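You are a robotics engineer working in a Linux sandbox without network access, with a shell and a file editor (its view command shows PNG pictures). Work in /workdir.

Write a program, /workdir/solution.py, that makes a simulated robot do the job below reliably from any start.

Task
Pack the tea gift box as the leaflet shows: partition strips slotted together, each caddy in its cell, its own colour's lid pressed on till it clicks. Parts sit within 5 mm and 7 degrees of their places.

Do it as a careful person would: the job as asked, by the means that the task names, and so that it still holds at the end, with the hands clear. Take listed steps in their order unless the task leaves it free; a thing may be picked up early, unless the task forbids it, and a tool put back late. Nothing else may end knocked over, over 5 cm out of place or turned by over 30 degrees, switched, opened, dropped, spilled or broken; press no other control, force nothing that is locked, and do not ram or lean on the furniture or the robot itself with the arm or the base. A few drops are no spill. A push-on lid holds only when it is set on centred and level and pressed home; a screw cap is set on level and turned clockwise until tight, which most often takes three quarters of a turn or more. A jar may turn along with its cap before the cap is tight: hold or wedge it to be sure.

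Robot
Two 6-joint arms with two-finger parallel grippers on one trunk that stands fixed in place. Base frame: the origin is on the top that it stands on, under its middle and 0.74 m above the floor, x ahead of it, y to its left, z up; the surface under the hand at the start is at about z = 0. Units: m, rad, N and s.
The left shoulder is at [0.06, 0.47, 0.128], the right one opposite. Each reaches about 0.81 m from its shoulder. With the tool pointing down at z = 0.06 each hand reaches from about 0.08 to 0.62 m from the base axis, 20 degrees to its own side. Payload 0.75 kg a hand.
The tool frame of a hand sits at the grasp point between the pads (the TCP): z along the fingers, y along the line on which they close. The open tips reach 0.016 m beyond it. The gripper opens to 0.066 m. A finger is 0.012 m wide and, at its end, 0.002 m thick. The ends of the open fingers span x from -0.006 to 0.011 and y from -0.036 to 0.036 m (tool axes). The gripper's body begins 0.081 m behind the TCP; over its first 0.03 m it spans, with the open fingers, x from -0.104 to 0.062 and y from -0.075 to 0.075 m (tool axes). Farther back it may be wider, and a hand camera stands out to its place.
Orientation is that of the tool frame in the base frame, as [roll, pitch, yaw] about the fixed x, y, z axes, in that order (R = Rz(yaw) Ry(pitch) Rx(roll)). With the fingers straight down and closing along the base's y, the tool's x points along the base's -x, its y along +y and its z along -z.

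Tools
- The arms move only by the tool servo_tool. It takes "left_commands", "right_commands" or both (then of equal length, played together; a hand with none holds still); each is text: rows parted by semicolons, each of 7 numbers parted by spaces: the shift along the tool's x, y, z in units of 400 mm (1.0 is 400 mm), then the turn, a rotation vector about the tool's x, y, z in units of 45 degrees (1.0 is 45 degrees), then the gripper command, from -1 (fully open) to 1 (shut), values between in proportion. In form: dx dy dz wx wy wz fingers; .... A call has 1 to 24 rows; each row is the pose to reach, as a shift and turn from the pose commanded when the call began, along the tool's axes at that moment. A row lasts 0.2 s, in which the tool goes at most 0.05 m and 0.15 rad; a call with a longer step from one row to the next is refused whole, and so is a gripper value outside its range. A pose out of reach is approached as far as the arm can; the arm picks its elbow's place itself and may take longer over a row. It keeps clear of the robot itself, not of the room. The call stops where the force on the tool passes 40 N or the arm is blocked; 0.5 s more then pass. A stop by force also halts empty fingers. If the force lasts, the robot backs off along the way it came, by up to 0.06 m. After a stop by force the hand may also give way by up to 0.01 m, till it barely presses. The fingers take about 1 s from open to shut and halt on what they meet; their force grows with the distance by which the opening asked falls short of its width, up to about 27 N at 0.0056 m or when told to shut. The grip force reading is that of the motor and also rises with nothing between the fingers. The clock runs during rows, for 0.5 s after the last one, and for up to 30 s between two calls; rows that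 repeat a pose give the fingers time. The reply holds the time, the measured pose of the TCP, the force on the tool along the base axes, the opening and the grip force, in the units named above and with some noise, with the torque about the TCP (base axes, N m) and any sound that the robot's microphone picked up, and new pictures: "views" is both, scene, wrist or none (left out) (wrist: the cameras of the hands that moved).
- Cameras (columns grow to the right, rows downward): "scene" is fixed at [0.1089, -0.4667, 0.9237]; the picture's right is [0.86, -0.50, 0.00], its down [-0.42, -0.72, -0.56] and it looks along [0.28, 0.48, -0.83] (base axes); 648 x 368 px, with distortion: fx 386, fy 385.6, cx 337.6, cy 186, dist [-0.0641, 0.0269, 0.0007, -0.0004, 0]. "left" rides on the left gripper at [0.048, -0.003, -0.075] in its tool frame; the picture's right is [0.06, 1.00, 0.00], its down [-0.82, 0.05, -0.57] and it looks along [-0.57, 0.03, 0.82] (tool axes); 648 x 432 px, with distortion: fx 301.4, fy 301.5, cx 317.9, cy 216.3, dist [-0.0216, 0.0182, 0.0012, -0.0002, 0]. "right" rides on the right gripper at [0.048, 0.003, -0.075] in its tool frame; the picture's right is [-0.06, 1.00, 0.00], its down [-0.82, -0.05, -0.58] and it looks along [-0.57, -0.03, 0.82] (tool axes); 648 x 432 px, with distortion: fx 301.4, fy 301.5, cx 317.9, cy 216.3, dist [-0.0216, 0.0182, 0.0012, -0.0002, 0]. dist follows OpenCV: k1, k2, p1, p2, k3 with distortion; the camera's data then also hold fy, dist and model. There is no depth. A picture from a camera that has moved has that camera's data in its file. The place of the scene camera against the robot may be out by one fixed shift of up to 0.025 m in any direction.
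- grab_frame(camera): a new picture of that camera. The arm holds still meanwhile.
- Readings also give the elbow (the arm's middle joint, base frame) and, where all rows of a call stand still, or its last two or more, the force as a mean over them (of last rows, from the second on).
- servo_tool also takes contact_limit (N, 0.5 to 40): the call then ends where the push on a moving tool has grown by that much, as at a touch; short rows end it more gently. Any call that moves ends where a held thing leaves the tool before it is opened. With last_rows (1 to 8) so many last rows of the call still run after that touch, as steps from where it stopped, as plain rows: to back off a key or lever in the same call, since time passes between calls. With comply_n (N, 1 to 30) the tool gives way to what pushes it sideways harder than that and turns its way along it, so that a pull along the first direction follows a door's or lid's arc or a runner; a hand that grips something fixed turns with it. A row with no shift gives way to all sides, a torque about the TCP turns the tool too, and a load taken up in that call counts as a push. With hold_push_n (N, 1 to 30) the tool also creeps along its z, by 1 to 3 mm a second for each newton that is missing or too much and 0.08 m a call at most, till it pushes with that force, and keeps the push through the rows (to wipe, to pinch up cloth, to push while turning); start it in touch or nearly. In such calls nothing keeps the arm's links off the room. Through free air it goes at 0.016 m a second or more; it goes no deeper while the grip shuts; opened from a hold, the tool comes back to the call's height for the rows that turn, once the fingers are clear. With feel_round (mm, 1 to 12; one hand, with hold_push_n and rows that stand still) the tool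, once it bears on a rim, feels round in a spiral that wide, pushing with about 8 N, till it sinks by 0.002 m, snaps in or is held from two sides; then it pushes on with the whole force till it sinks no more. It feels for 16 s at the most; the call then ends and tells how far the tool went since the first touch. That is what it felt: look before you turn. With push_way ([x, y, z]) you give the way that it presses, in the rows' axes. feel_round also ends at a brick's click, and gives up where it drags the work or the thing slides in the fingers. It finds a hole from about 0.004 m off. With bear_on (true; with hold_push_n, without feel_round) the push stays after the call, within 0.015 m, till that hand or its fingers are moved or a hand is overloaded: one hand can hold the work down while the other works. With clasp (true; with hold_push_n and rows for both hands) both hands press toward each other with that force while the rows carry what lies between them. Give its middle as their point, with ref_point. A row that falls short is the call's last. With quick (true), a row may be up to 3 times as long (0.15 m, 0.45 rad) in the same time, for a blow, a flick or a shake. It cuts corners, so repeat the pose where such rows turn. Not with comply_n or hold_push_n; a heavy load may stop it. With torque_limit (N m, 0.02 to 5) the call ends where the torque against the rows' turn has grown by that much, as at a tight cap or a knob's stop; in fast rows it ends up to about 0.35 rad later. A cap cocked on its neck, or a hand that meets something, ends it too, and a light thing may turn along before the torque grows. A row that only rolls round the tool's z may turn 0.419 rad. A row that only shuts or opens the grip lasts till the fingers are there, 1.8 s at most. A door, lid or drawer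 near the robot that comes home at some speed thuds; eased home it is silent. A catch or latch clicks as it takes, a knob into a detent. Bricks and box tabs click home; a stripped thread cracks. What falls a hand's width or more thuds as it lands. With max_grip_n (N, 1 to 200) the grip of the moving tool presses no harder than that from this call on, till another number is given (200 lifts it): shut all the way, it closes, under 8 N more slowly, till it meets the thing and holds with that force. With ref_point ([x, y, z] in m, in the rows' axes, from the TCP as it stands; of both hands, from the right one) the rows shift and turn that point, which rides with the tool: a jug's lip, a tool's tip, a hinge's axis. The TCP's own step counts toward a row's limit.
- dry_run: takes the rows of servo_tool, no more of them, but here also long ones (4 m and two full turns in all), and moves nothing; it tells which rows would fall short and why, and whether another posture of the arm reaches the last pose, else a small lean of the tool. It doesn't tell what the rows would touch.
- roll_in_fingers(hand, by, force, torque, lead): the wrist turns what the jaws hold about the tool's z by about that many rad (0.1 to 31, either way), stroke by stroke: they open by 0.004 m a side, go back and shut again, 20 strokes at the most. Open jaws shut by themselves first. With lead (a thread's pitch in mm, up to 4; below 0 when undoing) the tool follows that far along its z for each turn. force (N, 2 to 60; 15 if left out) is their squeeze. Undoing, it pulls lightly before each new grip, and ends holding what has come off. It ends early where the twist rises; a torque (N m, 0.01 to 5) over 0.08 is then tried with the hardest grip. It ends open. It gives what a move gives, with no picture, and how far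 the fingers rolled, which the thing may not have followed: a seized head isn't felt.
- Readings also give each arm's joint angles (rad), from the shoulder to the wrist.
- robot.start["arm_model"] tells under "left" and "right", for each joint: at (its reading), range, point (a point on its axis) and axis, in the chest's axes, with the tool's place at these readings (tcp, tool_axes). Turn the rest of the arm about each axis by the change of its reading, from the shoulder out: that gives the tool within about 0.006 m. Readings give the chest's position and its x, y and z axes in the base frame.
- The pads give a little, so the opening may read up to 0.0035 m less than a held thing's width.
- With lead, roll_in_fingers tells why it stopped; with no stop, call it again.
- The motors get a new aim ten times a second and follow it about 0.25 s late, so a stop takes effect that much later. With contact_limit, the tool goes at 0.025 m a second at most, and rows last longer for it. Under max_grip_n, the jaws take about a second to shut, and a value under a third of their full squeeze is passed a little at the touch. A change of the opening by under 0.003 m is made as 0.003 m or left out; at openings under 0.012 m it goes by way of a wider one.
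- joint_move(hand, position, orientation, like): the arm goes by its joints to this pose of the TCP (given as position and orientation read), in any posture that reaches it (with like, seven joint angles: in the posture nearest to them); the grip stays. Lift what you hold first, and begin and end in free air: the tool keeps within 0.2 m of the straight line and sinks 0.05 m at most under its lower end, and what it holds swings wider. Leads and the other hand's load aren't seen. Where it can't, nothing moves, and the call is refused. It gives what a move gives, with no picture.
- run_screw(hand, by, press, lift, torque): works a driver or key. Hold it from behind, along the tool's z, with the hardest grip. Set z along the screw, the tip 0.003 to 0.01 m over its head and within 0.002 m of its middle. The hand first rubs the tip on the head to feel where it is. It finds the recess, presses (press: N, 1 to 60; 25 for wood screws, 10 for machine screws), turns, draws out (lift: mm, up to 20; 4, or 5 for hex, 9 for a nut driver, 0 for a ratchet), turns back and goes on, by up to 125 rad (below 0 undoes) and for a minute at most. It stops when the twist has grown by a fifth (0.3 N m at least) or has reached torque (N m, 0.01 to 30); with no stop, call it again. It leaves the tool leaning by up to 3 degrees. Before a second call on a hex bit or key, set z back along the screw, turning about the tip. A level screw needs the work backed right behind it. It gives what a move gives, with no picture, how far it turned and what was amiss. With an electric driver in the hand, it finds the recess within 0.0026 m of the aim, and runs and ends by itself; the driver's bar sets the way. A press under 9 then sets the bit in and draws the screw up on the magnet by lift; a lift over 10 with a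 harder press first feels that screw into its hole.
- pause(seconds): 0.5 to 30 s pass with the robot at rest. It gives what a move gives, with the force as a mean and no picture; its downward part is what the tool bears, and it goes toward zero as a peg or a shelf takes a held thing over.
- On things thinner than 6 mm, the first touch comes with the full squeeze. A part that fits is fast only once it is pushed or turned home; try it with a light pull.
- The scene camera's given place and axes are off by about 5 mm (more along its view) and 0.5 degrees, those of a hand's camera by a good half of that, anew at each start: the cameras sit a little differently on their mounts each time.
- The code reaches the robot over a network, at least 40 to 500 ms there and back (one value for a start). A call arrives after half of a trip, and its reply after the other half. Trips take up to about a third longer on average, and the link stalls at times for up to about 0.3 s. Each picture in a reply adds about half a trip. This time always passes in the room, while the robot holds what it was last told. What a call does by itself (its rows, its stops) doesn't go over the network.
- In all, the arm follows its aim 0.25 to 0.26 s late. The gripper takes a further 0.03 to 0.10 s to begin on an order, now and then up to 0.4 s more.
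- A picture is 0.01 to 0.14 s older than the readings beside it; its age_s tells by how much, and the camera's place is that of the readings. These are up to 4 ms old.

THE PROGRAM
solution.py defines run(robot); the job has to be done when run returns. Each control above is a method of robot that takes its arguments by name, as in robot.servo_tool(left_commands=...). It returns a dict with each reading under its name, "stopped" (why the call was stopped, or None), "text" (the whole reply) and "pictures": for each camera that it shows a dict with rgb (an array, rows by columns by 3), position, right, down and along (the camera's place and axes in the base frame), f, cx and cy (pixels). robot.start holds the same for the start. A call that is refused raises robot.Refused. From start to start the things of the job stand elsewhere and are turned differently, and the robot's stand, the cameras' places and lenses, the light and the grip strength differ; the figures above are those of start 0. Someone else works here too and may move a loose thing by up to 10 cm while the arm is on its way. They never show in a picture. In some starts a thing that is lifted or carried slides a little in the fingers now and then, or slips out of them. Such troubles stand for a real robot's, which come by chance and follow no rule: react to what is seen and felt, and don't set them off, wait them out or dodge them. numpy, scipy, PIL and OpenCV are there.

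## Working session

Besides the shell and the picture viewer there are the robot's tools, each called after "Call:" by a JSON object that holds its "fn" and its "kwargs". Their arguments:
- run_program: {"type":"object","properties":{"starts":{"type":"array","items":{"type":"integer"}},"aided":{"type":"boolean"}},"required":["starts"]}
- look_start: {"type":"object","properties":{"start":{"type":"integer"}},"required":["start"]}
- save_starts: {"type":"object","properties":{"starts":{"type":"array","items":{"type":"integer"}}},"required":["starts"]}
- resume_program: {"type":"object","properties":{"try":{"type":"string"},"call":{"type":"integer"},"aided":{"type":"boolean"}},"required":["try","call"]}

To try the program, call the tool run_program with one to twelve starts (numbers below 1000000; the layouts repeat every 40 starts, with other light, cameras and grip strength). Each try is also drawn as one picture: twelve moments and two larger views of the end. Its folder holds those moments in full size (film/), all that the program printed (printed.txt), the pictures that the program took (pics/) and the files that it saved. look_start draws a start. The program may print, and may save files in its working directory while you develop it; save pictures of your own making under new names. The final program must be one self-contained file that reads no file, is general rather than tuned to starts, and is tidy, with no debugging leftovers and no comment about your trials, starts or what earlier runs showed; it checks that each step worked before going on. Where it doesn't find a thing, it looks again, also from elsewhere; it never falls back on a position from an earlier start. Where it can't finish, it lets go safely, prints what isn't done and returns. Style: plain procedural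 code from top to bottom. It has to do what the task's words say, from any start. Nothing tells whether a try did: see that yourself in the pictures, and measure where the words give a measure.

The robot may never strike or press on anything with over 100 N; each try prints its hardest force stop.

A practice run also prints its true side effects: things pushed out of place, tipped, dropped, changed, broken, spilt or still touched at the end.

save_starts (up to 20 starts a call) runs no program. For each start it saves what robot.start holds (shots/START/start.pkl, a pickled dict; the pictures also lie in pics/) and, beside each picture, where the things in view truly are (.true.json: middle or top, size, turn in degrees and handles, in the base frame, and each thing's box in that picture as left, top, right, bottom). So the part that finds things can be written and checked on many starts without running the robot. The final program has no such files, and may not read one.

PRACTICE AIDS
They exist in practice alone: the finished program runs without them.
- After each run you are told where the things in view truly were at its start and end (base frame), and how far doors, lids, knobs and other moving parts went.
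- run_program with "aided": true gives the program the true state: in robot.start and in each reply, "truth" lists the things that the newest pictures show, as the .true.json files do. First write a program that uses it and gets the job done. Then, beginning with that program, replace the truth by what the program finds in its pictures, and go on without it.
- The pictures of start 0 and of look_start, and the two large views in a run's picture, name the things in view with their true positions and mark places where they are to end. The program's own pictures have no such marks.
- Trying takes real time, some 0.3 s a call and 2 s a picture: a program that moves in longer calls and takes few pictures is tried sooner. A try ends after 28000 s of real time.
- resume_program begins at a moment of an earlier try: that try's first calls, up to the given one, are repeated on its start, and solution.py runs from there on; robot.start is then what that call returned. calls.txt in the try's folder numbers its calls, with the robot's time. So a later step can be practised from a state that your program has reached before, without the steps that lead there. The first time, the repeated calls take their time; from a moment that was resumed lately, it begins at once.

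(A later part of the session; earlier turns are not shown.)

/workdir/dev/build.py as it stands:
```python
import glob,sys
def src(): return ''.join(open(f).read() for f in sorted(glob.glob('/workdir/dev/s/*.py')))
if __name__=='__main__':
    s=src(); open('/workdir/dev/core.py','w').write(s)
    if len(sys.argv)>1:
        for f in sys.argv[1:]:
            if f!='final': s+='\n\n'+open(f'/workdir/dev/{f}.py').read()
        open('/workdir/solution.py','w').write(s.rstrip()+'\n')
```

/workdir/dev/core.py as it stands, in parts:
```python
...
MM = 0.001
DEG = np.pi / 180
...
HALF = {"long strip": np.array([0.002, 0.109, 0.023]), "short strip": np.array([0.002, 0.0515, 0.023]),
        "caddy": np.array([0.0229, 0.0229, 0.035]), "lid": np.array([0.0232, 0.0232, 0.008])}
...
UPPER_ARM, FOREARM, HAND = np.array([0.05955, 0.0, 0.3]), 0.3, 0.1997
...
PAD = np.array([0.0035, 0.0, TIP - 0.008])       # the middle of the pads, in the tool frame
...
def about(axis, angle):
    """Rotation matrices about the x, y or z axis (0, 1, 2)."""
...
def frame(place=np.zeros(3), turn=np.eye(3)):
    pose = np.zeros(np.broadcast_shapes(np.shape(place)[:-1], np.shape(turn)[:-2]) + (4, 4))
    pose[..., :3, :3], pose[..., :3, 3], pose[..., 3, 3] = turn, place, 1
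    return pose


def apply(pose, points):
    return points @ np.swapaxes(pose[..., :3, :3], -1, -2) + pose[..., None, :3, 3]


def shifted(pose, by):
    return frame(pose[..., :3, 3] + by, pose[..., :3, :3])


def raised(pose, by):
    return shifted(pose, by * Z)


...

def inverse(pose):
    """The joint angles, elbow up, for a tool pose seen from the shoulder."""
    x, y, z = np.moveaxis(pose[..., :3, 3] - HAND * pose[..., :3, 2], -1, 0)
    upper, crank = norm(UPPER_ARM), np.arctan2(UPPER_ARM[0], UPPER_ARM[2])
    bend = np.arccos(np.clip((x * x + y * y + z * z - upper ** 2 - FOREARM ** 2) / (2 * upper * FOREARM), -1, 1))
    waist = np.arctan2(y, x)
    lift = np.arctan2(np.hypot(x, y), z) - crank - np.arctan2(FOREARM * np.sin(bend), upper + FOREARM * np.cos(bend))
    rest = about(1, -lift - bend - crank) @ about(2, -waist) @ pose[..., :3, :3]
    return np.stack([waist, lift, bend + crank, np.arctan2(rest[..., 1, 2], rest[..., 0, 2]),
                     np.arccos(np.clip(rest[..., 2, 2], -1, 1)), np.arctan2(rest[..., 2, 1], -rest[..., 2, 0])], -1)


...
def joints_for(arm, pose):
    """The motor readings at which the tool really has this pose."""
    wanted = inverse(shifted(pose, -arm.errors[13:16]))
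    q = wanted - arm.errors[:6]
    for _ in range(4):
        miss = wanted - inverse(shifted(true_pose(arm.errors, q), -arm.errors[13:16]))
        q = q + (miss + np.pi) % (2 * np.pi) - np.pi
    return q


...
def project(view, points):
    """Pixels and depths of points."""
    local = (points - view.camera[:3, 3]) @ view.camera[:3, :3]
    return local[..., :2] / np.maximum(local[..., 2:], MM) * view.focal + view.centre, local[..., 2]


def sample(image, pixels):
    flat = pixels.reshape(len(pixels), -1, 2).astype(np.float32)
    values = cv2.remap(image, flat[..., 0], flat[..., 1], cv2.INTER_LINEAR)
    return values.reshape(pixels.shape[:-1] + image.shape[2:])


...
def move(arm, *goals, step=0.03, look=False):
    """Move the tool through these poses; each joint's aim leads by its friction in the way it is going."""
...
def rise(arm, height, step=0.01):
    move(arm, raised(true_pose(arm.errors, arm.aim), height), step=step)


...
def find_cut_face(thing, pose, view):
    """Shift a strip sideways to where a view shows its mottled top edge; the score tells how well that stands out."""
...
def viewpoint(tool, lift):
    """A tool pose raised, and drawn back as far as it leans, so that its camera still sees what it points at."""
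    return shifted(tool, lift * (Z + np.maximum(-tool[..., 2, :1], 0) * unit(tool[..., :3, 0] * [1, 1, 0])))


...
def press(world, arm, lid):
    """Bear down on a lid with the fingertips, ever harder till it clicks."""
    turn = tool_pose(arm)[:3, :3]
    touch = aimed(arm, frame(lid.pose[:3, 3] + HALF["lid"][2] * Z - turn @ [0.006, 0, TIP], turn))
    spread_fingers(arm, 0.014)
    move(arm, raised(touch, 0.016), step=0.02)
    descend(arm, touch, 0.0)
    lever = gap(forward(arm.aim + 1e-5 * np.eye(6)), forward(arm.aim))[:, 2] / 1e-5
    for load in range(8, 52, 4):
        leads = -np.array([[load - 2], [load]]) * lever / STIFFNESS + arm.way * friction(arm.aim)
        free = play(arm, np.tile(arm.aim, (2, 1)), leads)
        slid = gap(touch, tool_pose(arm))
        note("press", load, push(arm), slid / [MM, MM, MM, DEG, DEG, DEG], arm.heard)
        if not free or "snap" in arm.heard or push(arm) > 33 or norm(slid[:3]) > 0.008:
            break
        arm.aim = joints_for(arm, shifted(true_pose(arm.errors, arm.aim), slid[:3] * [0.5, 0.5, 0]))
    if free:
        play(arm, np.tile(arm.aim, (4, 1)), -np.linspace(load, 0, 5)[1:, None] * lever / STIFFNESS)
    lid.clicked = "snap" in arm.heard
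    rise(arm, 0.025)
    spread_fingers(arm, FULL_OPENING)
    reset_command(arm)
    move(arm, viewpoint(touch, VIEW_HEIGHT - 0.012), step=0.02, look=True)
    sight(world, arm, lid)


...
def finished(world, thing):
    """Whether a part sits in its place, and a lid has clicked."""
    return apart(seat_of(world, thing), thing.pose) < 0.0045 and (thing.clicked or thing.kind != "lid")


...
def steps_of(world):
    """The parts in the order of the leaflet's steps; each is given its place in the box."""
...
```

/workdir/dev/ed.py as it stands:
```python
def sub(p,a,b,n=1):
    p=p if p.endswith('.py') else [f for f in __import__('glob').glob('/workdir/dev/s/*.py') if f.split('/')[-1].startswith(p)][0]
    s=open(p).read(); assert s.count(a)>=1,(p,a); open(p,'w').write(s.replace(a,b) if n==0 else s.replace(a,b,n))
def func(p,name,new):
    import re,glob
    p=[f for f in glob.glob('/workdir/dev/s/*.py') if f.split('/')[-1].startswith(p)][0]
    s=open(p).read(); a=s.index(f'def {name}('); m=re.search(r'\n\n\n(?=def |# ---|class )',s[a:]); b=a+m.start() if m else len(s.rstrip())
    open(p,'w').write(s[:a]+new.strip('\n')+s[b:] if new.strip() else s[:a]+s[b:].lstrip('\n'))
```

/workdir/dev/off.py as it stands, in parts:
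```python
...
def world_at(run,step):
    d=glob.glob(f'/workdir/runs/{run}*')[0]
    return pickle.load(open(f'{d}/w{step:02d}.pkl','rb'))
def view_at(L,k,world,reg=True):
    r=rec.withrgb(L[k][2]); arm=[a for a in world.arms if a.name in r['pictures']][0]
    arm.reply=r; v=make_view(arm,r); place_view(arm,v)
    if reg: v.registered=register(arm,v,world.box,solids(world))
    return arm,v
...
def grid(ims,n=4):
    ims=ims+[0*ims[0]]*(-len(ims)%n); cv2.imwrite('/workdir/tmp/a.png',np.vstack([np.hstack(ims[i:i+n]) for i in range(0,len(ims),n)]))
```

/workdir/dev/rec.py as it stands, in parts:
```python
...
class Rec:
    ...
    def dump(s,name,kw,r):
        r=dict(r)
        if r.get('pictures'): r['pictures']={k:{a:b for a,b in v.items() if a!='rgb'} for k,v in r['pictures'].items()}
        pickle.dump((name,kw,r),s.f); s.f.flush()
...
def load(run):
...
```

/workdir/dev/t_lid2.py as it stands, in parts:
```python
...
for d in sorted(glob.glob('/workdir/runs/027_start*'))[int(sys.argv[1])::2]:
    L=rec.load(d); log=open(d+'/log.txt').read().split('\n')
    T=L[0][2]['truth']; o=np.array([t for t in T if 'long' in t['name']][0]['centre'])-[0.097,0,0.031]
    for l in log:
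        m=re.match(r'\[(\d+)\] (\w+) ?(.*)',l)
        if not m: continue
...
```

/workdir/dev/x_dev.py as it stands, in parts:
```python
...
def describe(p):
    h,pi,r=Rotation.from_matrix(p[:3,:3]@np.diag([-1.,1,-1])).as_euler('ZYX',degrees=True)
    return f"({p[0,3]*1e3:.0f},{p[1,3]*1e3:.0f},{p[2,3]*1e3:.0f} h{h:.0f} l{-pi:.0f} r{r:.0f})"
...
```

```bash
cd /workdir/dev; python - <<'E'
from ed import *
sub('80','''    lid.clicked = "snap" in arm.heard
    rise(arm, 0.025)
''','''    lid.clicked = "snap" in arm.heard
    lid.pose = raised(lid.pose, -MM * lid.clicked)
    move(arm, viewpoint(touch, 0.025), step=0.01)
''')
sub('80','thing.pose) < 0.0045 and','thing.pose) < 0.005 and')
sub('20','''def inverse(pose):
    """The joint angles, elbow up, for a tool pose seen from the shoulder."""''','''def inverse(pose, least_bend=0.0):
    """The joint angles, elbow up, for a tool pose seen from the shoulder."""''')
sub('20','''    bend = np.arccos(np.clip((x * x + y * y + z * z - upper ** 2 - FOREARM ** 2) / (2 * upper * FOREARM), -1, 1))
''','''    stretch = (x * x + y * y + z * z - upper ** 2 - FOREARM ** 2) / (2 * upper * FOREARM)
    bend = np.arccos(np.clip(stretch, -1, np.cos(least_bend)))
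''')
sub('20','wanted = inverse(shifted(pose, -arm.errors[13:16]))','wanted = inverse(shifted(pose, -arm.errors[13:16]), 0.15)')
E
python build.py; cat > t_str.py <<'E'
from off import *
import re,ast
ims=[]
for run,ks in (('027_start17',(44,54,124,147,171,197)),('024_start4',None)):
    d='/workdir/runs/'+run; L=rec.load(d); step=None
    for l in open(d+'/log.txt'):
        m=re.match(r'\[(\d+)\] (\w+) ?(.*)',l)
        if not m: continue
        k,word,rest=int(m[1]),m[2],m[3]
        if word=='STEP':
            step=int(rest.split()[0])
            if step>3: break
            w,_=pickle.load(open(d+f'/w{step:02d}.pkl','rb')); t=steps_of(w)[step]; n=0
        if word=='GRIP': grip=np.array(ast.literal_eval(rest[rest.index('['):])).reshape(4,4); n=0
        if word=='put':
            n+=1
            if n>1 or len(ims)>=8: continue
            arm,v=view_at(L,k,w,False); v.camera=arm.mount
            S=[x for x in (L[k][2].get('truth') or []) if 'strip' in x['name'] and x['centre'][2]>.055]
            print(run,k,t.kind,S[0]['tilt'],describe(inv(grip)) if 0 else '')
            im=np.uint8(np.clip(v.image,0,255))[:,:,::-1].copy()
            a,b,c=HALF[t.kind]
            for y in np.r_[-b,b]:
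                for z in (-c,c):
                    for x in(-a,a):
                        p,dp=project(v,apply(grip,np.array([[x,y,z]])))
                        if dp[0]>.02: cv2.circle(im,tuple(np.int32(p[0])),1,(0,255,0),-1)
            ims.append(cv2.resize(im[:,200:440],None,fx=2,fy=2))
grid(ims)
E
python t_str.py
```

```text
027_start17 44 long strip 6 
027_start17 124 long strip 1 
027_start17 147 short strip 1 
027_start17 171 short strip 0 
027_start17 198 short strip 4 
024_start4 42 long strip 0 
024_start4 60 short strip 8 
024_start4 94 short strip 0 
```

View /workdir/tmp/a.png

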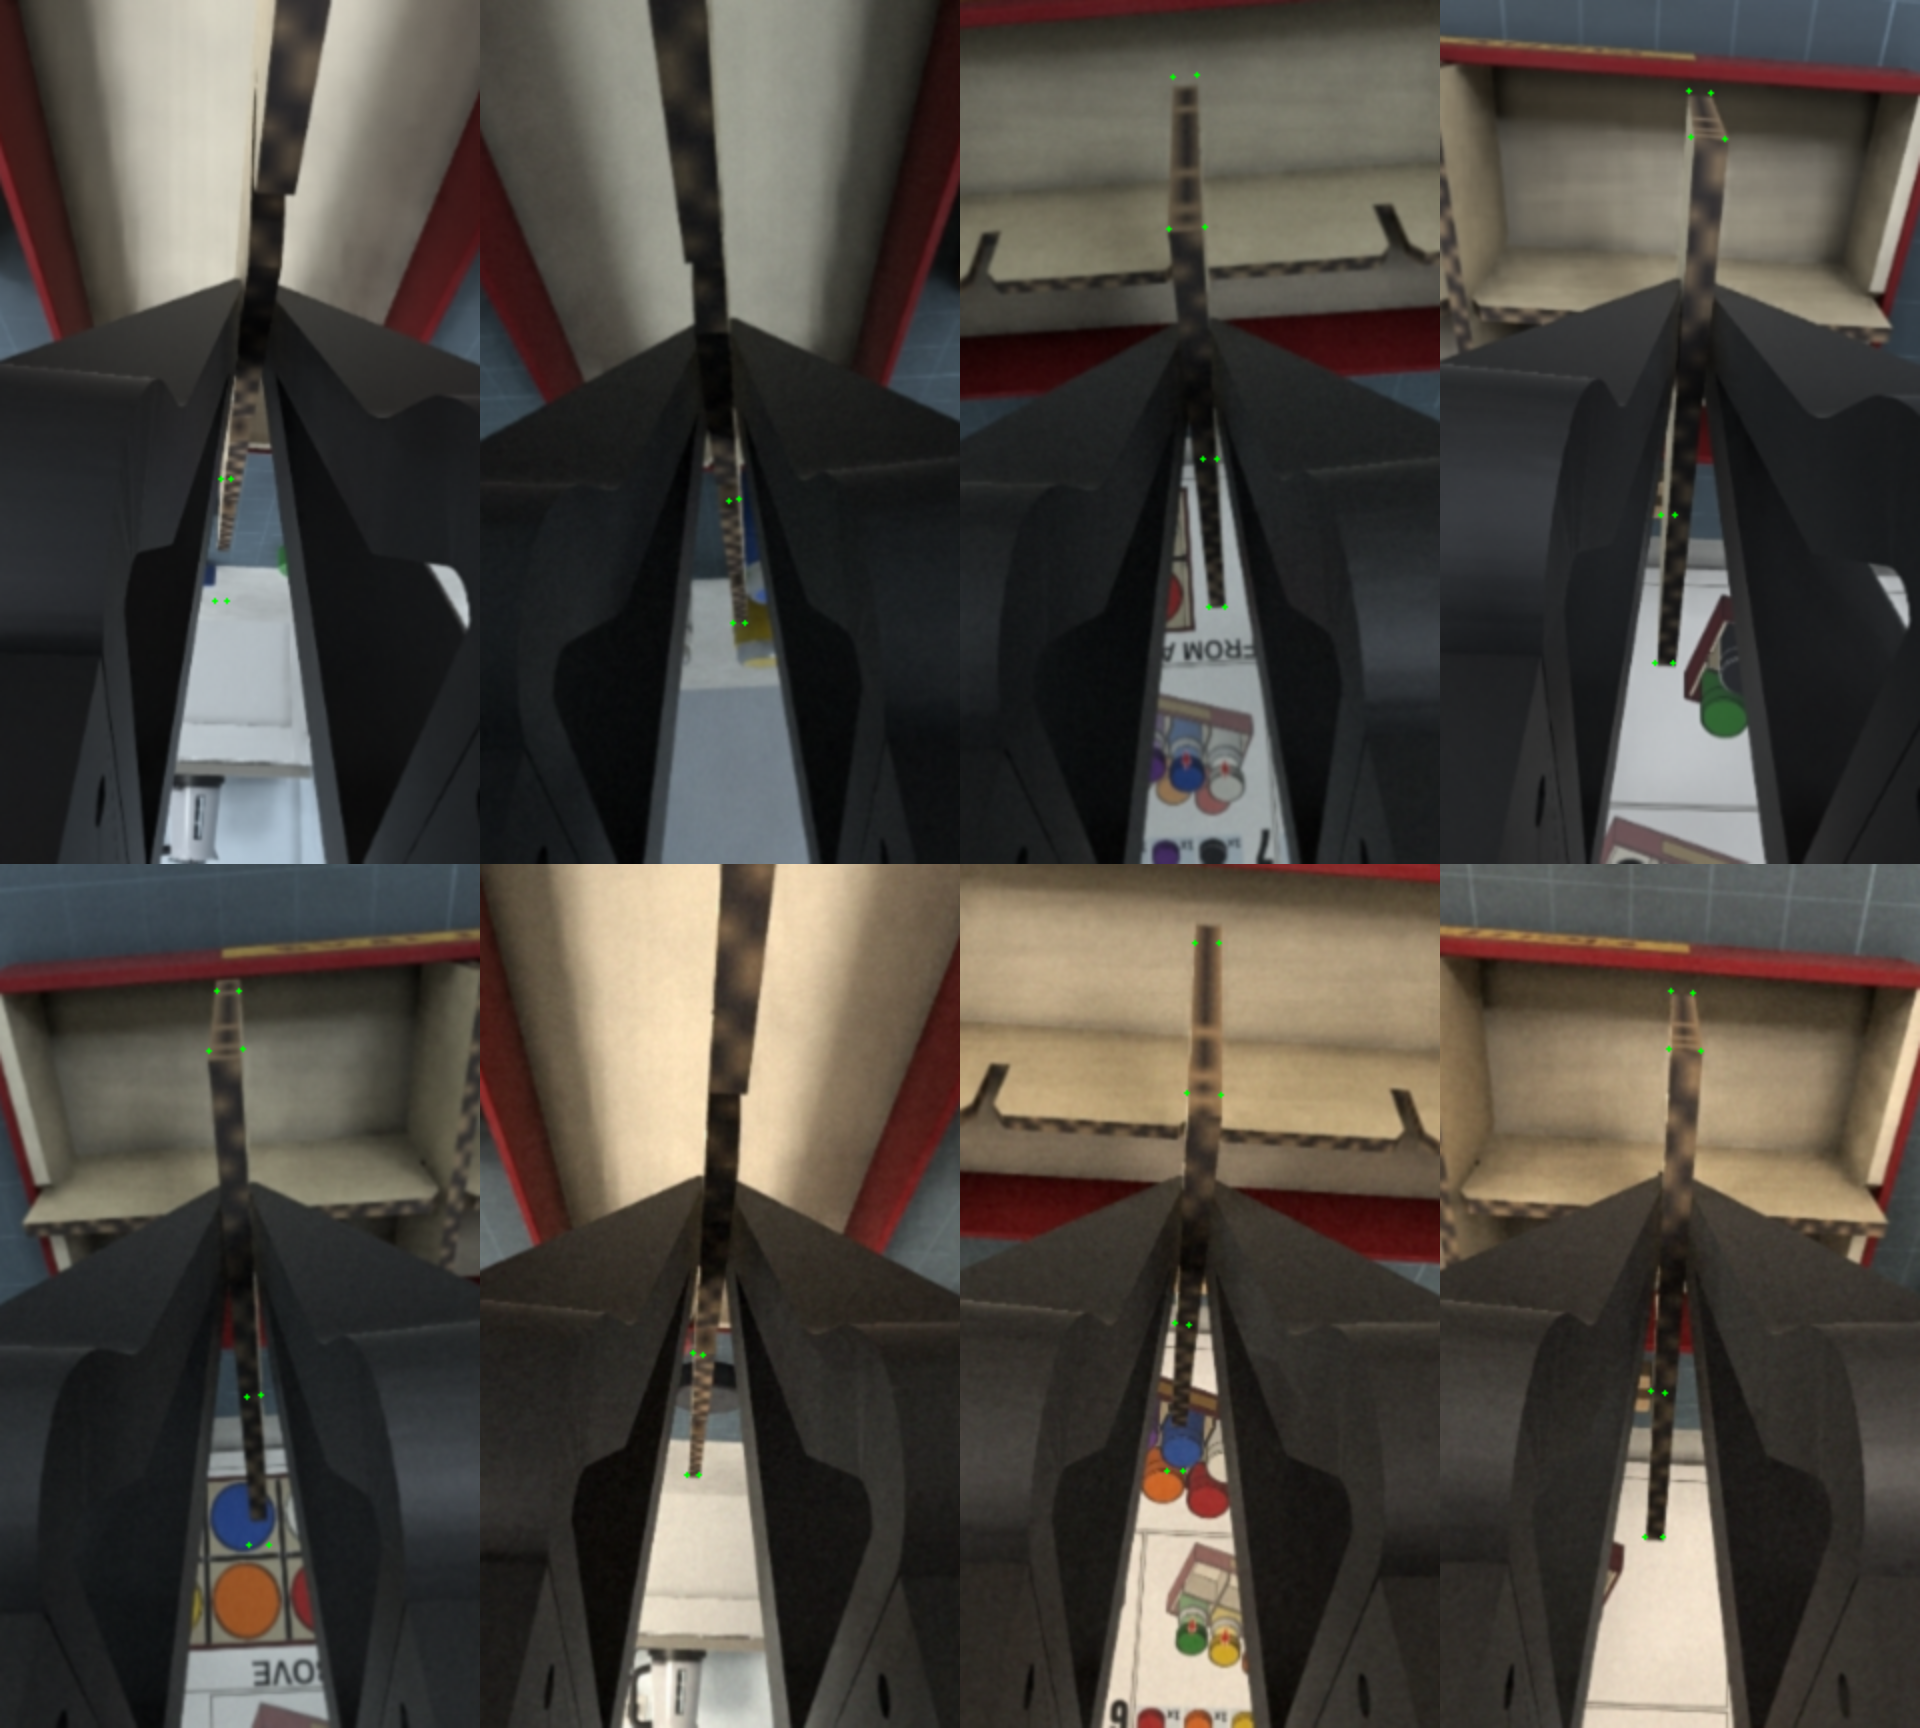

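```bash
cd /workdir/dev; cat > t_str2.py <<'E'
from off import *
import re,ast
C=[]
for d in sorted(glob.glob('/workdir/runs/02[467]_start*'))[int(sys.argv[1])::2]:
    L=rec.load(d); step=None
    o=np.array([t for t in L[0][2]['truth'] if 'long' in t['name']][0]['centre'])-[0.097,0,0.031]
    for l in open(d+'/log.txt'):
        m=re.match(r'\[(\d+)\] (\w+) ?(.*)',l)
        if not m: continue
        k,word,rest=int(m[1]),m[2],m[3]
        if word=='STEP':
            step=int(rest.split()[0])
            if step>3: break
            w,_=pickle.load(open(d+f'/w{step:02d}.pkl','rb')); t=steps_of(w)[step]
        if word=='GRIP': grip=np.array(ast.literal_eval(rest[rest.index('['):])).reshape(4,4)
        if word=='put':
            arm,v=view_at(L,k,w,False); tool=v.camera@inv(arm.mount); v.camera=arm.mount
            S=[x for x in (L[k][2].get('truth') or []) if 'strip' in x['name'] and x['centre'][2]>.055]
            if not S: continue
            v.image=np.float16(v.image)
            C.append((d[-11:],k,v,t.kind,grip,tool,np.array(S[0]['centre'])-o,S[0]['tilt']))
pickle.dump(C,open(f'/workdir/tmp/str{sys.argv[1]}.pkl','wb')); print(len(C))
E
(python t_str2.py 0 & python t_str2.py 1; wait)
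cat > t_str3.py <<'E'
from off import *
def find_droop(kind,grip,view,thr=25):
    _, length, height = HALF[kind]
    A=np.arange(14,-10,-.5)
    grips = frame(PAD, about(1, A * DEG)) @ frame(-PAD) @ grip
    end = -length * np.sign(grip[0, 1])
    rgb = sample(view.image, project(view, apply(grips, np.array([[x*MM, end, height] for x in (-4.5, 4.5, -0.7, 0.7)])))[0])
    ridge = norm(rgb[:, :2] - rgb[:, 2:].mean(1, keepdims=True), axis=-1).min(1)
    k=np.argmax(np.cumsum(np.clip(ridge / thr - 1, -1, 1)))
    return A[k],grips[k],ridge
E=[]
for i in (0,1):
  for s,k,v,kind,grip,tool,tr,tilt in pickle.load(open(f'/workdir/tmp/str{i}.pkl','rb')):
    v.image=np.float32(v.image)
    a,g,r=find_droop(kind,grip,v,float(sys.argv[1])); E.append((a,tilt))
    if abs(a)>1.6 or tilt>2: print(s,k,kind[:5],'found',a,'true',tilt,'d0',((tool@grip)[:3,3]-tr)/MM,'d1',((tool@g)[:3,3]-tr)/MM, np.int32(r[::3]) if abs(a-tilt)>2.5 else '')
E=np.array(E); print(len(E),np.median(E[E[:,1]<2,0]))
E
python t_str3.py 25
```

```text
75
79
/024_start0 68 short found 13.0 true 1 d0 [-0.78 -0.25  1.24] d1 [-4.4  -0.25 -3.49] [209  23  14  19  31   7  14  46  11  28  11  17   4   8  36   5]
/024_start0 91 short found -7.5 true 0 d0 [ 0.52  0.18 -0.18] d1 [2.26 0.17 2.98] [ 24  13  34 140 137 157 102 243 240 199  78  75 119  98  57   7]
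024_start10 74 short found -9.5 true 0 d0 [ 0.26  0.72 -0.93] d1 [2.59 0.7  2.96] [318 304 317 321 307 318 316 309 298 248  35  35  27  24  21  32]
024_start10 114 short found -3.0 true 0 d0 [ 0.03  0.14 -0.53] d1 [0.92 0.14 0.69] [123 149 203 252 257 245 219 141 174 158  13  34   7   2   4   3]
024_start13 129 short found -9.5 true 1 d0 [ 0.25  0.94 -0.46] d1 [2.56 0.93 3.89] [109 167 224 257 263 273 270 280 265 140   1  27 118 128  82  72]
/024_start2 91 short found -3.5 true 0 d0 [ 0.06 -0.44 -0.82] d1 [ 1.02 -0.44  0.63] [  8  10  41  48  33  43  55  33  75  67  34 133   4   3   1   0]
/024_start2 114 short found -5.0 true 1 d0 [ 1.01  0.2  -0.2 ] d1 [2.35 0.19 1.89] [106 169 144 100 127 158 141 141 124  94  10  37  47  23   5   3]
/024_start5 88 short found -7.5 true 1 d0 [-0.18  0.16  0.24] d1 [1.73 0.16 3.44] [ 85 173  37  37  35  41  62  37  74  52  12  30  44  65  89  10]
026_start14 114 short found 0.5 true 4 d0 [1.14 0.7  2.42] d1 [1.   0.7  2.21] [17  4 24 16 50 45 54 13 51 25  4 45 52 15  7  2]
026_start16 45 long  found -7.0 true 0 d0 [-0.32 -0.73 -0.9 ] d1 [-0.33  0.59  2.5 ] [10 35 26 36 32 23 29 46 60 63 83 90 87 79 34  7]
026_start16 116 short found -9.5 true 0 d0 [-1.49  0.12  0.54] d1 [1.01 0.11 4.54] [156 131 269 266 273 288 282 301 193 189   8  27  99 106  98  93]
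026_start18 100 short found -8.0 true 0 d0 [1.15 1.   0.7 ] d1 [3.15 0.97 4.13] [250 240 259 262 250  62  48  38  65 102  65  62  61  84  75   1]
026_start18 126 short found -9.5 true 1 d0 [-0.19  0.37  0.54] d1 [2.07 0.36 4.6 ] [112  59  73  78  95  92  90  92  96  69  41  41  74  80  64  62]
026_start23 99 long  found -3.0 true 0 d0 [-0.4   0.23 -1.64] d1 [-0.4   0.93 -0.19] [ 65  10  39  36  37  43  23  27  48  18  43 125   3  23  51   2]
026_start25 42 long  found -5.5 true 0 d0 [-1.12  0.19 -1.01] d1 [-1.12  1.45  1.71] [ 47   0  67   6  15  21  44  30  45  91  69  66 142  57   2   2]
026_start25 82 short found -5.0 true 0 d0 [ 0.58 -0.44 -0.16] d1 [ 1.76 -0.43  1.89] [ 15  88  91  29  33  17  99 137  68  24  51  63 140  14   1   0]
027_start17 44 long  found 7.5 true 6 d0 [ 1.51 -1.48  5.79] d1 [1.53 0.85 2.33] 
027_start17 54 long  found 11.5 true 9 d0 [ 1.1  -2.52  7.3 ] d1 [1.09 1.28 2.17] 
027_start17 63 long  found 11.0 true 9 d0 [ 0.6  -2.45  7.61] d1 [0.61 1.14 2.66] 
027_start17 71 long  found 11.0 true 9 d0 [ 1.12 -2.48  7.07] d1 [1.13 1.12 2.14] 
027_start17 79 long  found 10.5 true 9 d0 [ 1.19 -2.89  7.37] d1 [1.17 0.53 2.65] 
027_start17 85 long  found 12.0 true 10 d0 [ 1.21 -2.17  7.15] d1 [1.21 1.84 1.83] 
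027_start17 198 short found 5.0 true 4 d0 [ 0.47 -0.43  3.24] d1 [-1.07 -0.43  1.3 ] 
027_start28 109 short found -7.5 true 0 d0 [-0.12 -0.69 -0.57] d1 [ 1.77 -0.68  2.58] [115 122 122 115 175  53  86  95 110  85  74  76  83  54  44   8]
027_start30 43 long  found -4.0 true 0 d0 [-0.33 -0.59 -0.55] d1 [-0.34  0.42  1.41] [40 13 18 34 24 29 19 18 18 27 22 43 37 16 18  7]
027_start30 64 short found -9.5 true 1 d0 [-0.36  0.74 -0.53] d1 [2.2  0.72 3.54] [292 303 307 297 305 317 317 328 314 305  45  30  31  39  41  37]
027_start30 85 short found -4.0 true 0 d0 [-0.01  0.42 -0.97] d1 [1.05 0.42 0.71] [14 15 52 45 32 24 27 53 51 60  8 16 48  0  1  3]
027_start32 45 long  found -7.5 true 0 d0 [-0.63 -0.23  0.27] d1 [-0.64  1.87  3.9 ] [24 36 33 44 35 23 25 29 41 63 51 53 52 58 51  7]
027_start32 112 short found 3.0 true 2 d0 [0.61 0.1  0.12] d1 [-0.29  0.1  -1.04] 
027_start35 42 long  found -9.5 true 0 d0 [ 0.4  -1.15 -0.92] d1 [0.39 1.12 3.63] [34 12 15 37 35 34 36  8 39 40 38 62 54 32 49 21]
027_start35 108 short found -9.5 true 1 d0 [-0.39  0.17  0.46] d1 [1.93 0.13 4.48] [ 75 135  69  91  95 101 100 107  94  90  11  32  41  80  82  68]
027_start35 121 short found -9.5 true 0 d0 [-1.32 -0.1  -0.51] d1 [ 1.02 -0.09  3.5 ] [ 75 145  59  70  84  93  90  84  79 121  16  14  18  51  57  54]
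027_start37 74 short found -9.5 true 1 d0 [ 0.03 -0.26 -0.74] d1 [ 2.4  -0.3   3.25] [269 282 287 300 304 311 310 330 310 279  36  36  24  28  32  35]
/024_start1 87 short found -2.0 true 0 d0 [-0.27  0.5  -0.97] d1 [ 0.2   0.5  -0.16] 
024_start12 97 short found -3.0 true 0 d0 [ 0.24 -0.4  -0.19] d1 [ 1.03 -0.4   1.07] [19 18 23  9 12 27 14 46 37 12 50 31 13 23  4  2]
024_start14 92 short found -9.5 true 0 d0 [-0.3   0.31  0.6 ] d1 [2.08 0.35 4.47] [ 24  29 129 118  37  28  61  30  69  12  20  22  12  25  37  45]
024_start14 116 short found 14.0 true 1 d0 [-0.27  0.83  0.47] d1 [-5.3   0.84 -4.71] [ 3  4 17 45  9  6 24 28 36 16  8  7 21 31 59  9]
/024_start3 45 long  found -8.0 true 0 d0 [-1.44 -1.49 -0.41] d1 [-1.45  0.56  3.25] [35 57 23 35 40 32 34 50 45 51 38 51 55 71 78 15]
/024_start3 63 short found -9.5 true 1 d0 [-0.84  1.55  0.38] d1 [1.43 1.52 4.38] [270 277 287 292 294 295 296 319 300 292  54  34  36  30  32  38]
/024_start4 60 short found 10.0 true 8 d0 [1.71 0.63 5.43] d1 [-1.31  0.62  1.51] 
/024_start4 67 short found -9.5 true 1 d0 [ 3.92  0.37 20.36] d1 [ 6.14  0.33 24.49] [61 34 25 24 29 17 12 22 49  8 12 64 29 35 19 24]
/024_start4 123 short found -5.0 true 2 d0 [ 1.02 -0.18  1.2 ] d1 [ 2.38 -0.2   3.25] [237  17  22  17  39  15  20  12  42  58  50  42  39  23  15  10]
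/024_start7 89 short found 12.0 true 0 d0 [-0.    0.44  0.11] d1 [-3.7   0.43 -4.47] [22 28 24 14  7 51 11 30 25  9 39 25 19  6  0  5]
026_start17 100 short found 5.5 true 4 d0 [1.4  0.6  2.18] d1 [-0.26  0.61  0.09] 
026_start20 74 short found -9.5 true 0 d0 [0.05 0.04 0.53] d1 [2.6  0.04 4.29] [235  39 138  84 211 218 228 247 223 132   9  81  24  75 106 103]
026_start20 118 short found -2.5 true 0 d0 [-0.39 -0.2   0.32] d1 [ 0.31 -0.2   1.37] 
026_start22 42 long  found 12.5 true 0 d0 [ 0.16  0.09 -0.48] d1 [ 0.19 -3.95 -5.69] [ 5 41 11 10 15 14 24 21 15 64  9  1  2  2  5  2]
026_start22 61 short found -5.0 true 1 d0 [-0.35  0.22 -0.02] d1 [0.87 0.22 2.11] [202 215 208 220 236 238 233 249 238 127  25  26  31  24  22  25]
026_start22 102 short found -5.5 true 1 d0 [0.24 0.91 0.28] d1 [1.73 0.89 2.47] [51 27  3  2 22 21 33 37 26 30 28  7 69 32  9  2]
026_start24 110 short found -3.5 true 1 d0 [-1.47  0.29  0.33] d1 [-0.61  0.29  1.75] [57 69 59 50 38 44 57 74 47 48 11 50 14  0  2  0]
026_start26 61 short found -8.5 true 0 d0 [-0.16  0.19 -0.13] d1 [2.12 0.18 3.52] [144 106 211 221 219 229 235 241 237 189  23   9 109  77  47  26]
027_start27 44 long  found 13.0 true 0 d0 [-0.09 -0.6  -0.01] d1 [-0.09 -5.05 -5.63] [36  7 18 17 17 21 22 42 15 36 13  2  5  4  7  1]
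027_start27 65 short found -4.5 true 1 d0 [-0.07 -0.2   0.55] d1 [ 1.16 -0.2   2.36] [240 240 232 250 279 283 282 303 287 196  31  34  26  21  16  16]
027_start27 110 short found -3.5 true 1 d0 [ 0.56 -0.25 -0.55] d1 [ 1.51 -0.27  0.93] [118 109  88  66  75  65  74  85  56   9  10  92  21   1   0   1]
027_start29 112 short found -4.5 true 1 d0 [-0.17 -0.14  1.61] d1 [ 1.06 -0.16  3.44] [57 71 59 63 51 38 53 56 46 63 42 51 54 11  2  3]
027_start31 46 long  found -4.0 true 0 d0 [-0.6  -2.05 -0.94] d1 [-0.6  -0.97  0.93] [ 4 26 29 29 18 40  8 25 30 35 23 34 26 12  2 18]
027_start31 72 short found -5.5 true 1 d0 [-0.35  0.1  -0.4 ] d1 [1.18 0.09 1.84] [221 180  56  18  18  67 125 121 115  28  44  71  40  40   5   2]
027_start33 43 long  found 6.0 true 0 d0 [ 0.56 -0.55 -1.3 ] d1 [ 0.58 -2.29 -4.04] [29 31 11 23 33 40 27  7 18 22  2  2  2  1  7  0]
027_start36 43 long  found -2.5 true 0 d0 [-0.34 -0.76 -0.43] d1 [-0.35 -0.05  0.75] 
027_start36 66 short found -9.5 true 1 d0 [ 0.53  0.96 -0.97] d1 [2.91 0.93 2.96] [279 293 290 291 294 296 302 322 296 242  42  41  31  34  42  38]
027_start38 43 long  found 4.5 true 0 d0 [-1.09 -1.28 -0.65] d1 [-1.07 -2.46 -2.75] [108  76  30  19  48  40  34  15  24  30  20   3   1   5   2   0]
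027_start38 62 short found -3.5 true 1 d0 [-0.07  0.2  -0.08] d1 [0.88 0.19 1.37] [224 244 237 231 249 253 246 268 256 207  26  32  23  14  21  30]
027_start38 89 short found -2.0 true 0 d0 [ 0.23  0.59 -0.21] d1 [0.81 0.6  0.55] 
154 -0.5
```

```bash
cd /workdir/dev; cat > t_str2.py <<'E'
from off import *
import re,ast
C=[]
for d in sorted(glob.glob('/workdir/runs/02[467]_start*'))[int(sys.argv[1])::2]:
    L=rec.load(d); step=None
    o=np.array([t for t in L[0][2]['truth'] if 'long' in t['name']][0]['centre'])-[0.097,0,0.031]
    for l in open(d+'/log.txt'):
        m=re.match(r'\[(\d+)\] (\w+) ?(.*)',l)
        if not m: continue
        k,word,rest=int(m[1]),m[2],m[3]
        if word=='STEP':
            step=int(rest.split()[0])
            if step>3: break
            w,_=pickle.load(open(d+f'/w{step:02d}.pkl','rb')); t=steps_of(w)[step]; S0=[]; n=0
        if word=='sight': S0.append(k)
        if word=='GRIP':
            n+=1
            grip=np.array(ast.literal_eval(rest[rest.index('['):])).reshape(4,4); V0=[]
            for j in S0[-2:]:
                arm,v0=view_at(L,j,w); t.pose=find_cut_face(t,t.pose,v0).pose; v0.image=np.float16(v0.image.mean(-1)); V0.append((v0,t.pose))
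        if word=='put' and n==1:
            arm,v=view_at(L,k,w,False); tool=v.camera@inv(arm.mount); v.camera=arm.mount
            S=[x for x in (L[k][2].get('truth') or []) if 'strip' in x['name'] and x['centre'][2]>.055]
            if not S: continue
            v.image=np.float16(v.image.mean(-1))
            C.append((d[-11:],k,v,V0,t.kind,grip,tool,np.array(S[0]['centre'])-o,S[0]['tilt']))
pickle.dump(C,open(f'/workdir/tmp/str{sys.argv[1]}.pkl','wb')); print(len(C))
E
(python t_str2.py 0 & python t_str2.py 1; wait)
cat > t_str3.py <<'E'
from off import *
from scipy.ndimage import gaussian_filter1d as G
def mottle(kind,poses,view):
    _, length, height = HALF[kind]
    along=np.arange(-length-0.008,length+0.008,MM)
    pts=apply(poses,np.stack([0*along,along,0*along+height],-1))
    px,depth=project(view,pts)
    inside=(px>4).all(-1)&(px<[644,428]).all(-1)&(depth>.02)
    light=np.log(sample(view.image,px)+10)
    m=G(light,1,axis=-1)-G(light,4,axis=-1)
    return np.clip(m,-.15,.15),inside,pts
E=[]
for i in (0,1):
  for s,k,v,V0,kind,grip,tool,tr,tilt in pickle.load(open(f'/workdir/tmp/str{i}.pkl','rb')):
    v.image=np.float32(v.image); v0,p0=V0[int(sys.argv[1])]; v0.image=np.float32(v0.image)
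    A,D=[x.ravel() for x in np.meshgrid(np.arange(-3,14,.25),np.arange(-2,2.1,.5))]
    grips=frame(PAD+(D[:,None]*grip[:3,1]*MM-np.maximum(A,0)[:,None]*float(sys.argv[2])*MM*grip[:3,2]),about(1,A*DEG))@frame(-PAD)@grip
    a,ia,_=mottle(kind,p0[None],v0); b,ib,pts=mottle(kind,grips,v)
    ok=ia&ib.all(0)
    a=a*ok; b=b*ok
    ncc=(a*b).sum(1)/norm(a)/norm(b,axis=1)
    j=np.argmax(ncc); other=ncc[np.abs(A-A[j])>2.5].max(); g=grips[j]
    E.append((A[j],tilt,ncc[j],ncc[j]-other))
    if abs(A[j])>2.1 or tilt>2: print(s,k,kind[:5],'found',A[j],D[j],'true',tilt,f'{ncc[j]:.2f} {other:.2f}',ok.sum(),'d0',((tool@grip)[:3,3]-tr)/MM,'d1',((tool@g)[:3,3]-tr)/MM)
E=np.array(E); print(len(E),np.median(E[E[:,1]<2,0]),np.percentile(E[:,2:],[0,5,50],axis=0))
E
python t_str3.py 1 0.3 | tail -40
```

```text
75
78
024_start13 129 short found 12.75 1.0 true 1 0.22 0.20 119 d0 [ 0.25  0.92 -0.38] d1 [-2.92  0.93 -9.34]
/024_start2 114 short found 4.0 2.0 true 1 0.22 0.14 119 d0 [ 0.99  0.18 -0.14] d1 [ 1.8   0.19 -2.91]
024_start34 62 short found 13.75 2.0 true 0 0.23 0.22 119 d0 [-0.34 -0.19 -0.03] d1 [-2.99 -0.22 -9.14]
024_start34 107 short found 6.5 0.0 true 1 0.17 0.13 119 d0 [-1.38 -0.16  0.47] d1 [-3.48 -0.15 -4.03]
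026_start14 66 short found 13.75 -0.5 true 0 0.20 0.19 119 d0 [ 0.82 -0.02 -0.67] d1 [-4.5  -0.04 -9.77]
026_start14 114 short found 11.25 -0.5 true 4 0.27 0.27 119 d0 [1.14 0.69 2.48] d1 [-3.01  0.69 -5.23]
026_start21 61 short found 13.75 2.0 true 0 0.32 0.28 119 d0 [-0.68  0.46  0.02] d1 [-3.47  0.42 -9.27]
026_start21 111 short found 13.75 2.0 true 0 0.31 0.27 119 d0 [-1.24  0.06 -0.48] d1 [-3.78  0.09 -9.72]
027_start17 44 long  found 6.5 2.0 true 6 0.72 0.32 181 d0 [ 1.15 -1.48  5.7 ] d1 [1.15 2.51 0.74]
027_start17 54 long  found 9.0 1.0 true 9 0.69 0.36 181 d0 [ 0.73 -2.53  7.21] d1 [0.7  1.38 0.44]
027_start17 63 long  found 9.25 0.5 true 9 0.69 0.33 181 d0 [ 0.24 -2.45  7.52] d1 [0.23 1.   0.54]
027_start17 71 long  found 9.25 0.5 true 9 0.68 0.35 181 d0 [ 0.75 -2.49  6.99] d1 [0.75 0.99 0.02]
027_start17 79 long  found 9.0 1.0 true 9 0.70 0.34 181 d0 [ 0.82 -2.9   7.29] d1 [0.79 1.   0.5 ]
027_start17 85 long  found 9.0 0.5 true 10 0.71 0.36 181 d0 [ 0.84 -2.18  7.06] d1 [0.83 1.26 0.29]
027_start17 198 short found 3.75 0.0 true 4 0.67 0.28 119 d0 [ 0.5  -0.42  3.36] d1 [-0.64 -0.41  0.77]
024_start14 67 short found 4.5 2.0 true 0 0.20 0.17 119 d0 [ 0.25 -0.38  0.65] d1 [ 0.84 -0.39 -2.48]
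024_start14 116 short found 2.5 1.5 true 1 0.39 0.36 119 d0 [-0.27  0.83  0.47] d1 [ 0.43  0.83 -1.29]
/024_start4 60 short found 8.0 -0.5 true 8 0.46 0.39 119 d0 [1.68 0.6  5.47] d1 [-0.17  0.58 -0.11]
/024_start4 67 short found 8.75 -1.0 true 1 0.40 0.27 119 d0 [ 3.89  0.35 20.39] d1 [ 2.25  0.4  14.33]
/024_start4 123 short found 2.25 0.5 true 2 0.57 0.27 119 d0 [ 1.06 -0.12  1.57] d1 [ 0.89 -0.11  0.01]
026_start17 100 short found 4.75 -1.0 true 4 0.59 0.26 119 d0 [1.39 0.51 2.73] d1 [ 0.97  0.51 -0.51]
027_start33 126 short found 13.5 0.5 true 1 0.23 0.22 119 d0 [0.07 0.43 0.35] d1 [-3.7   0.44 -8.79]
153 -0.25 [[0.17 0.  ]
 [0.23 0.02]
 [0.56 0.25]]
```

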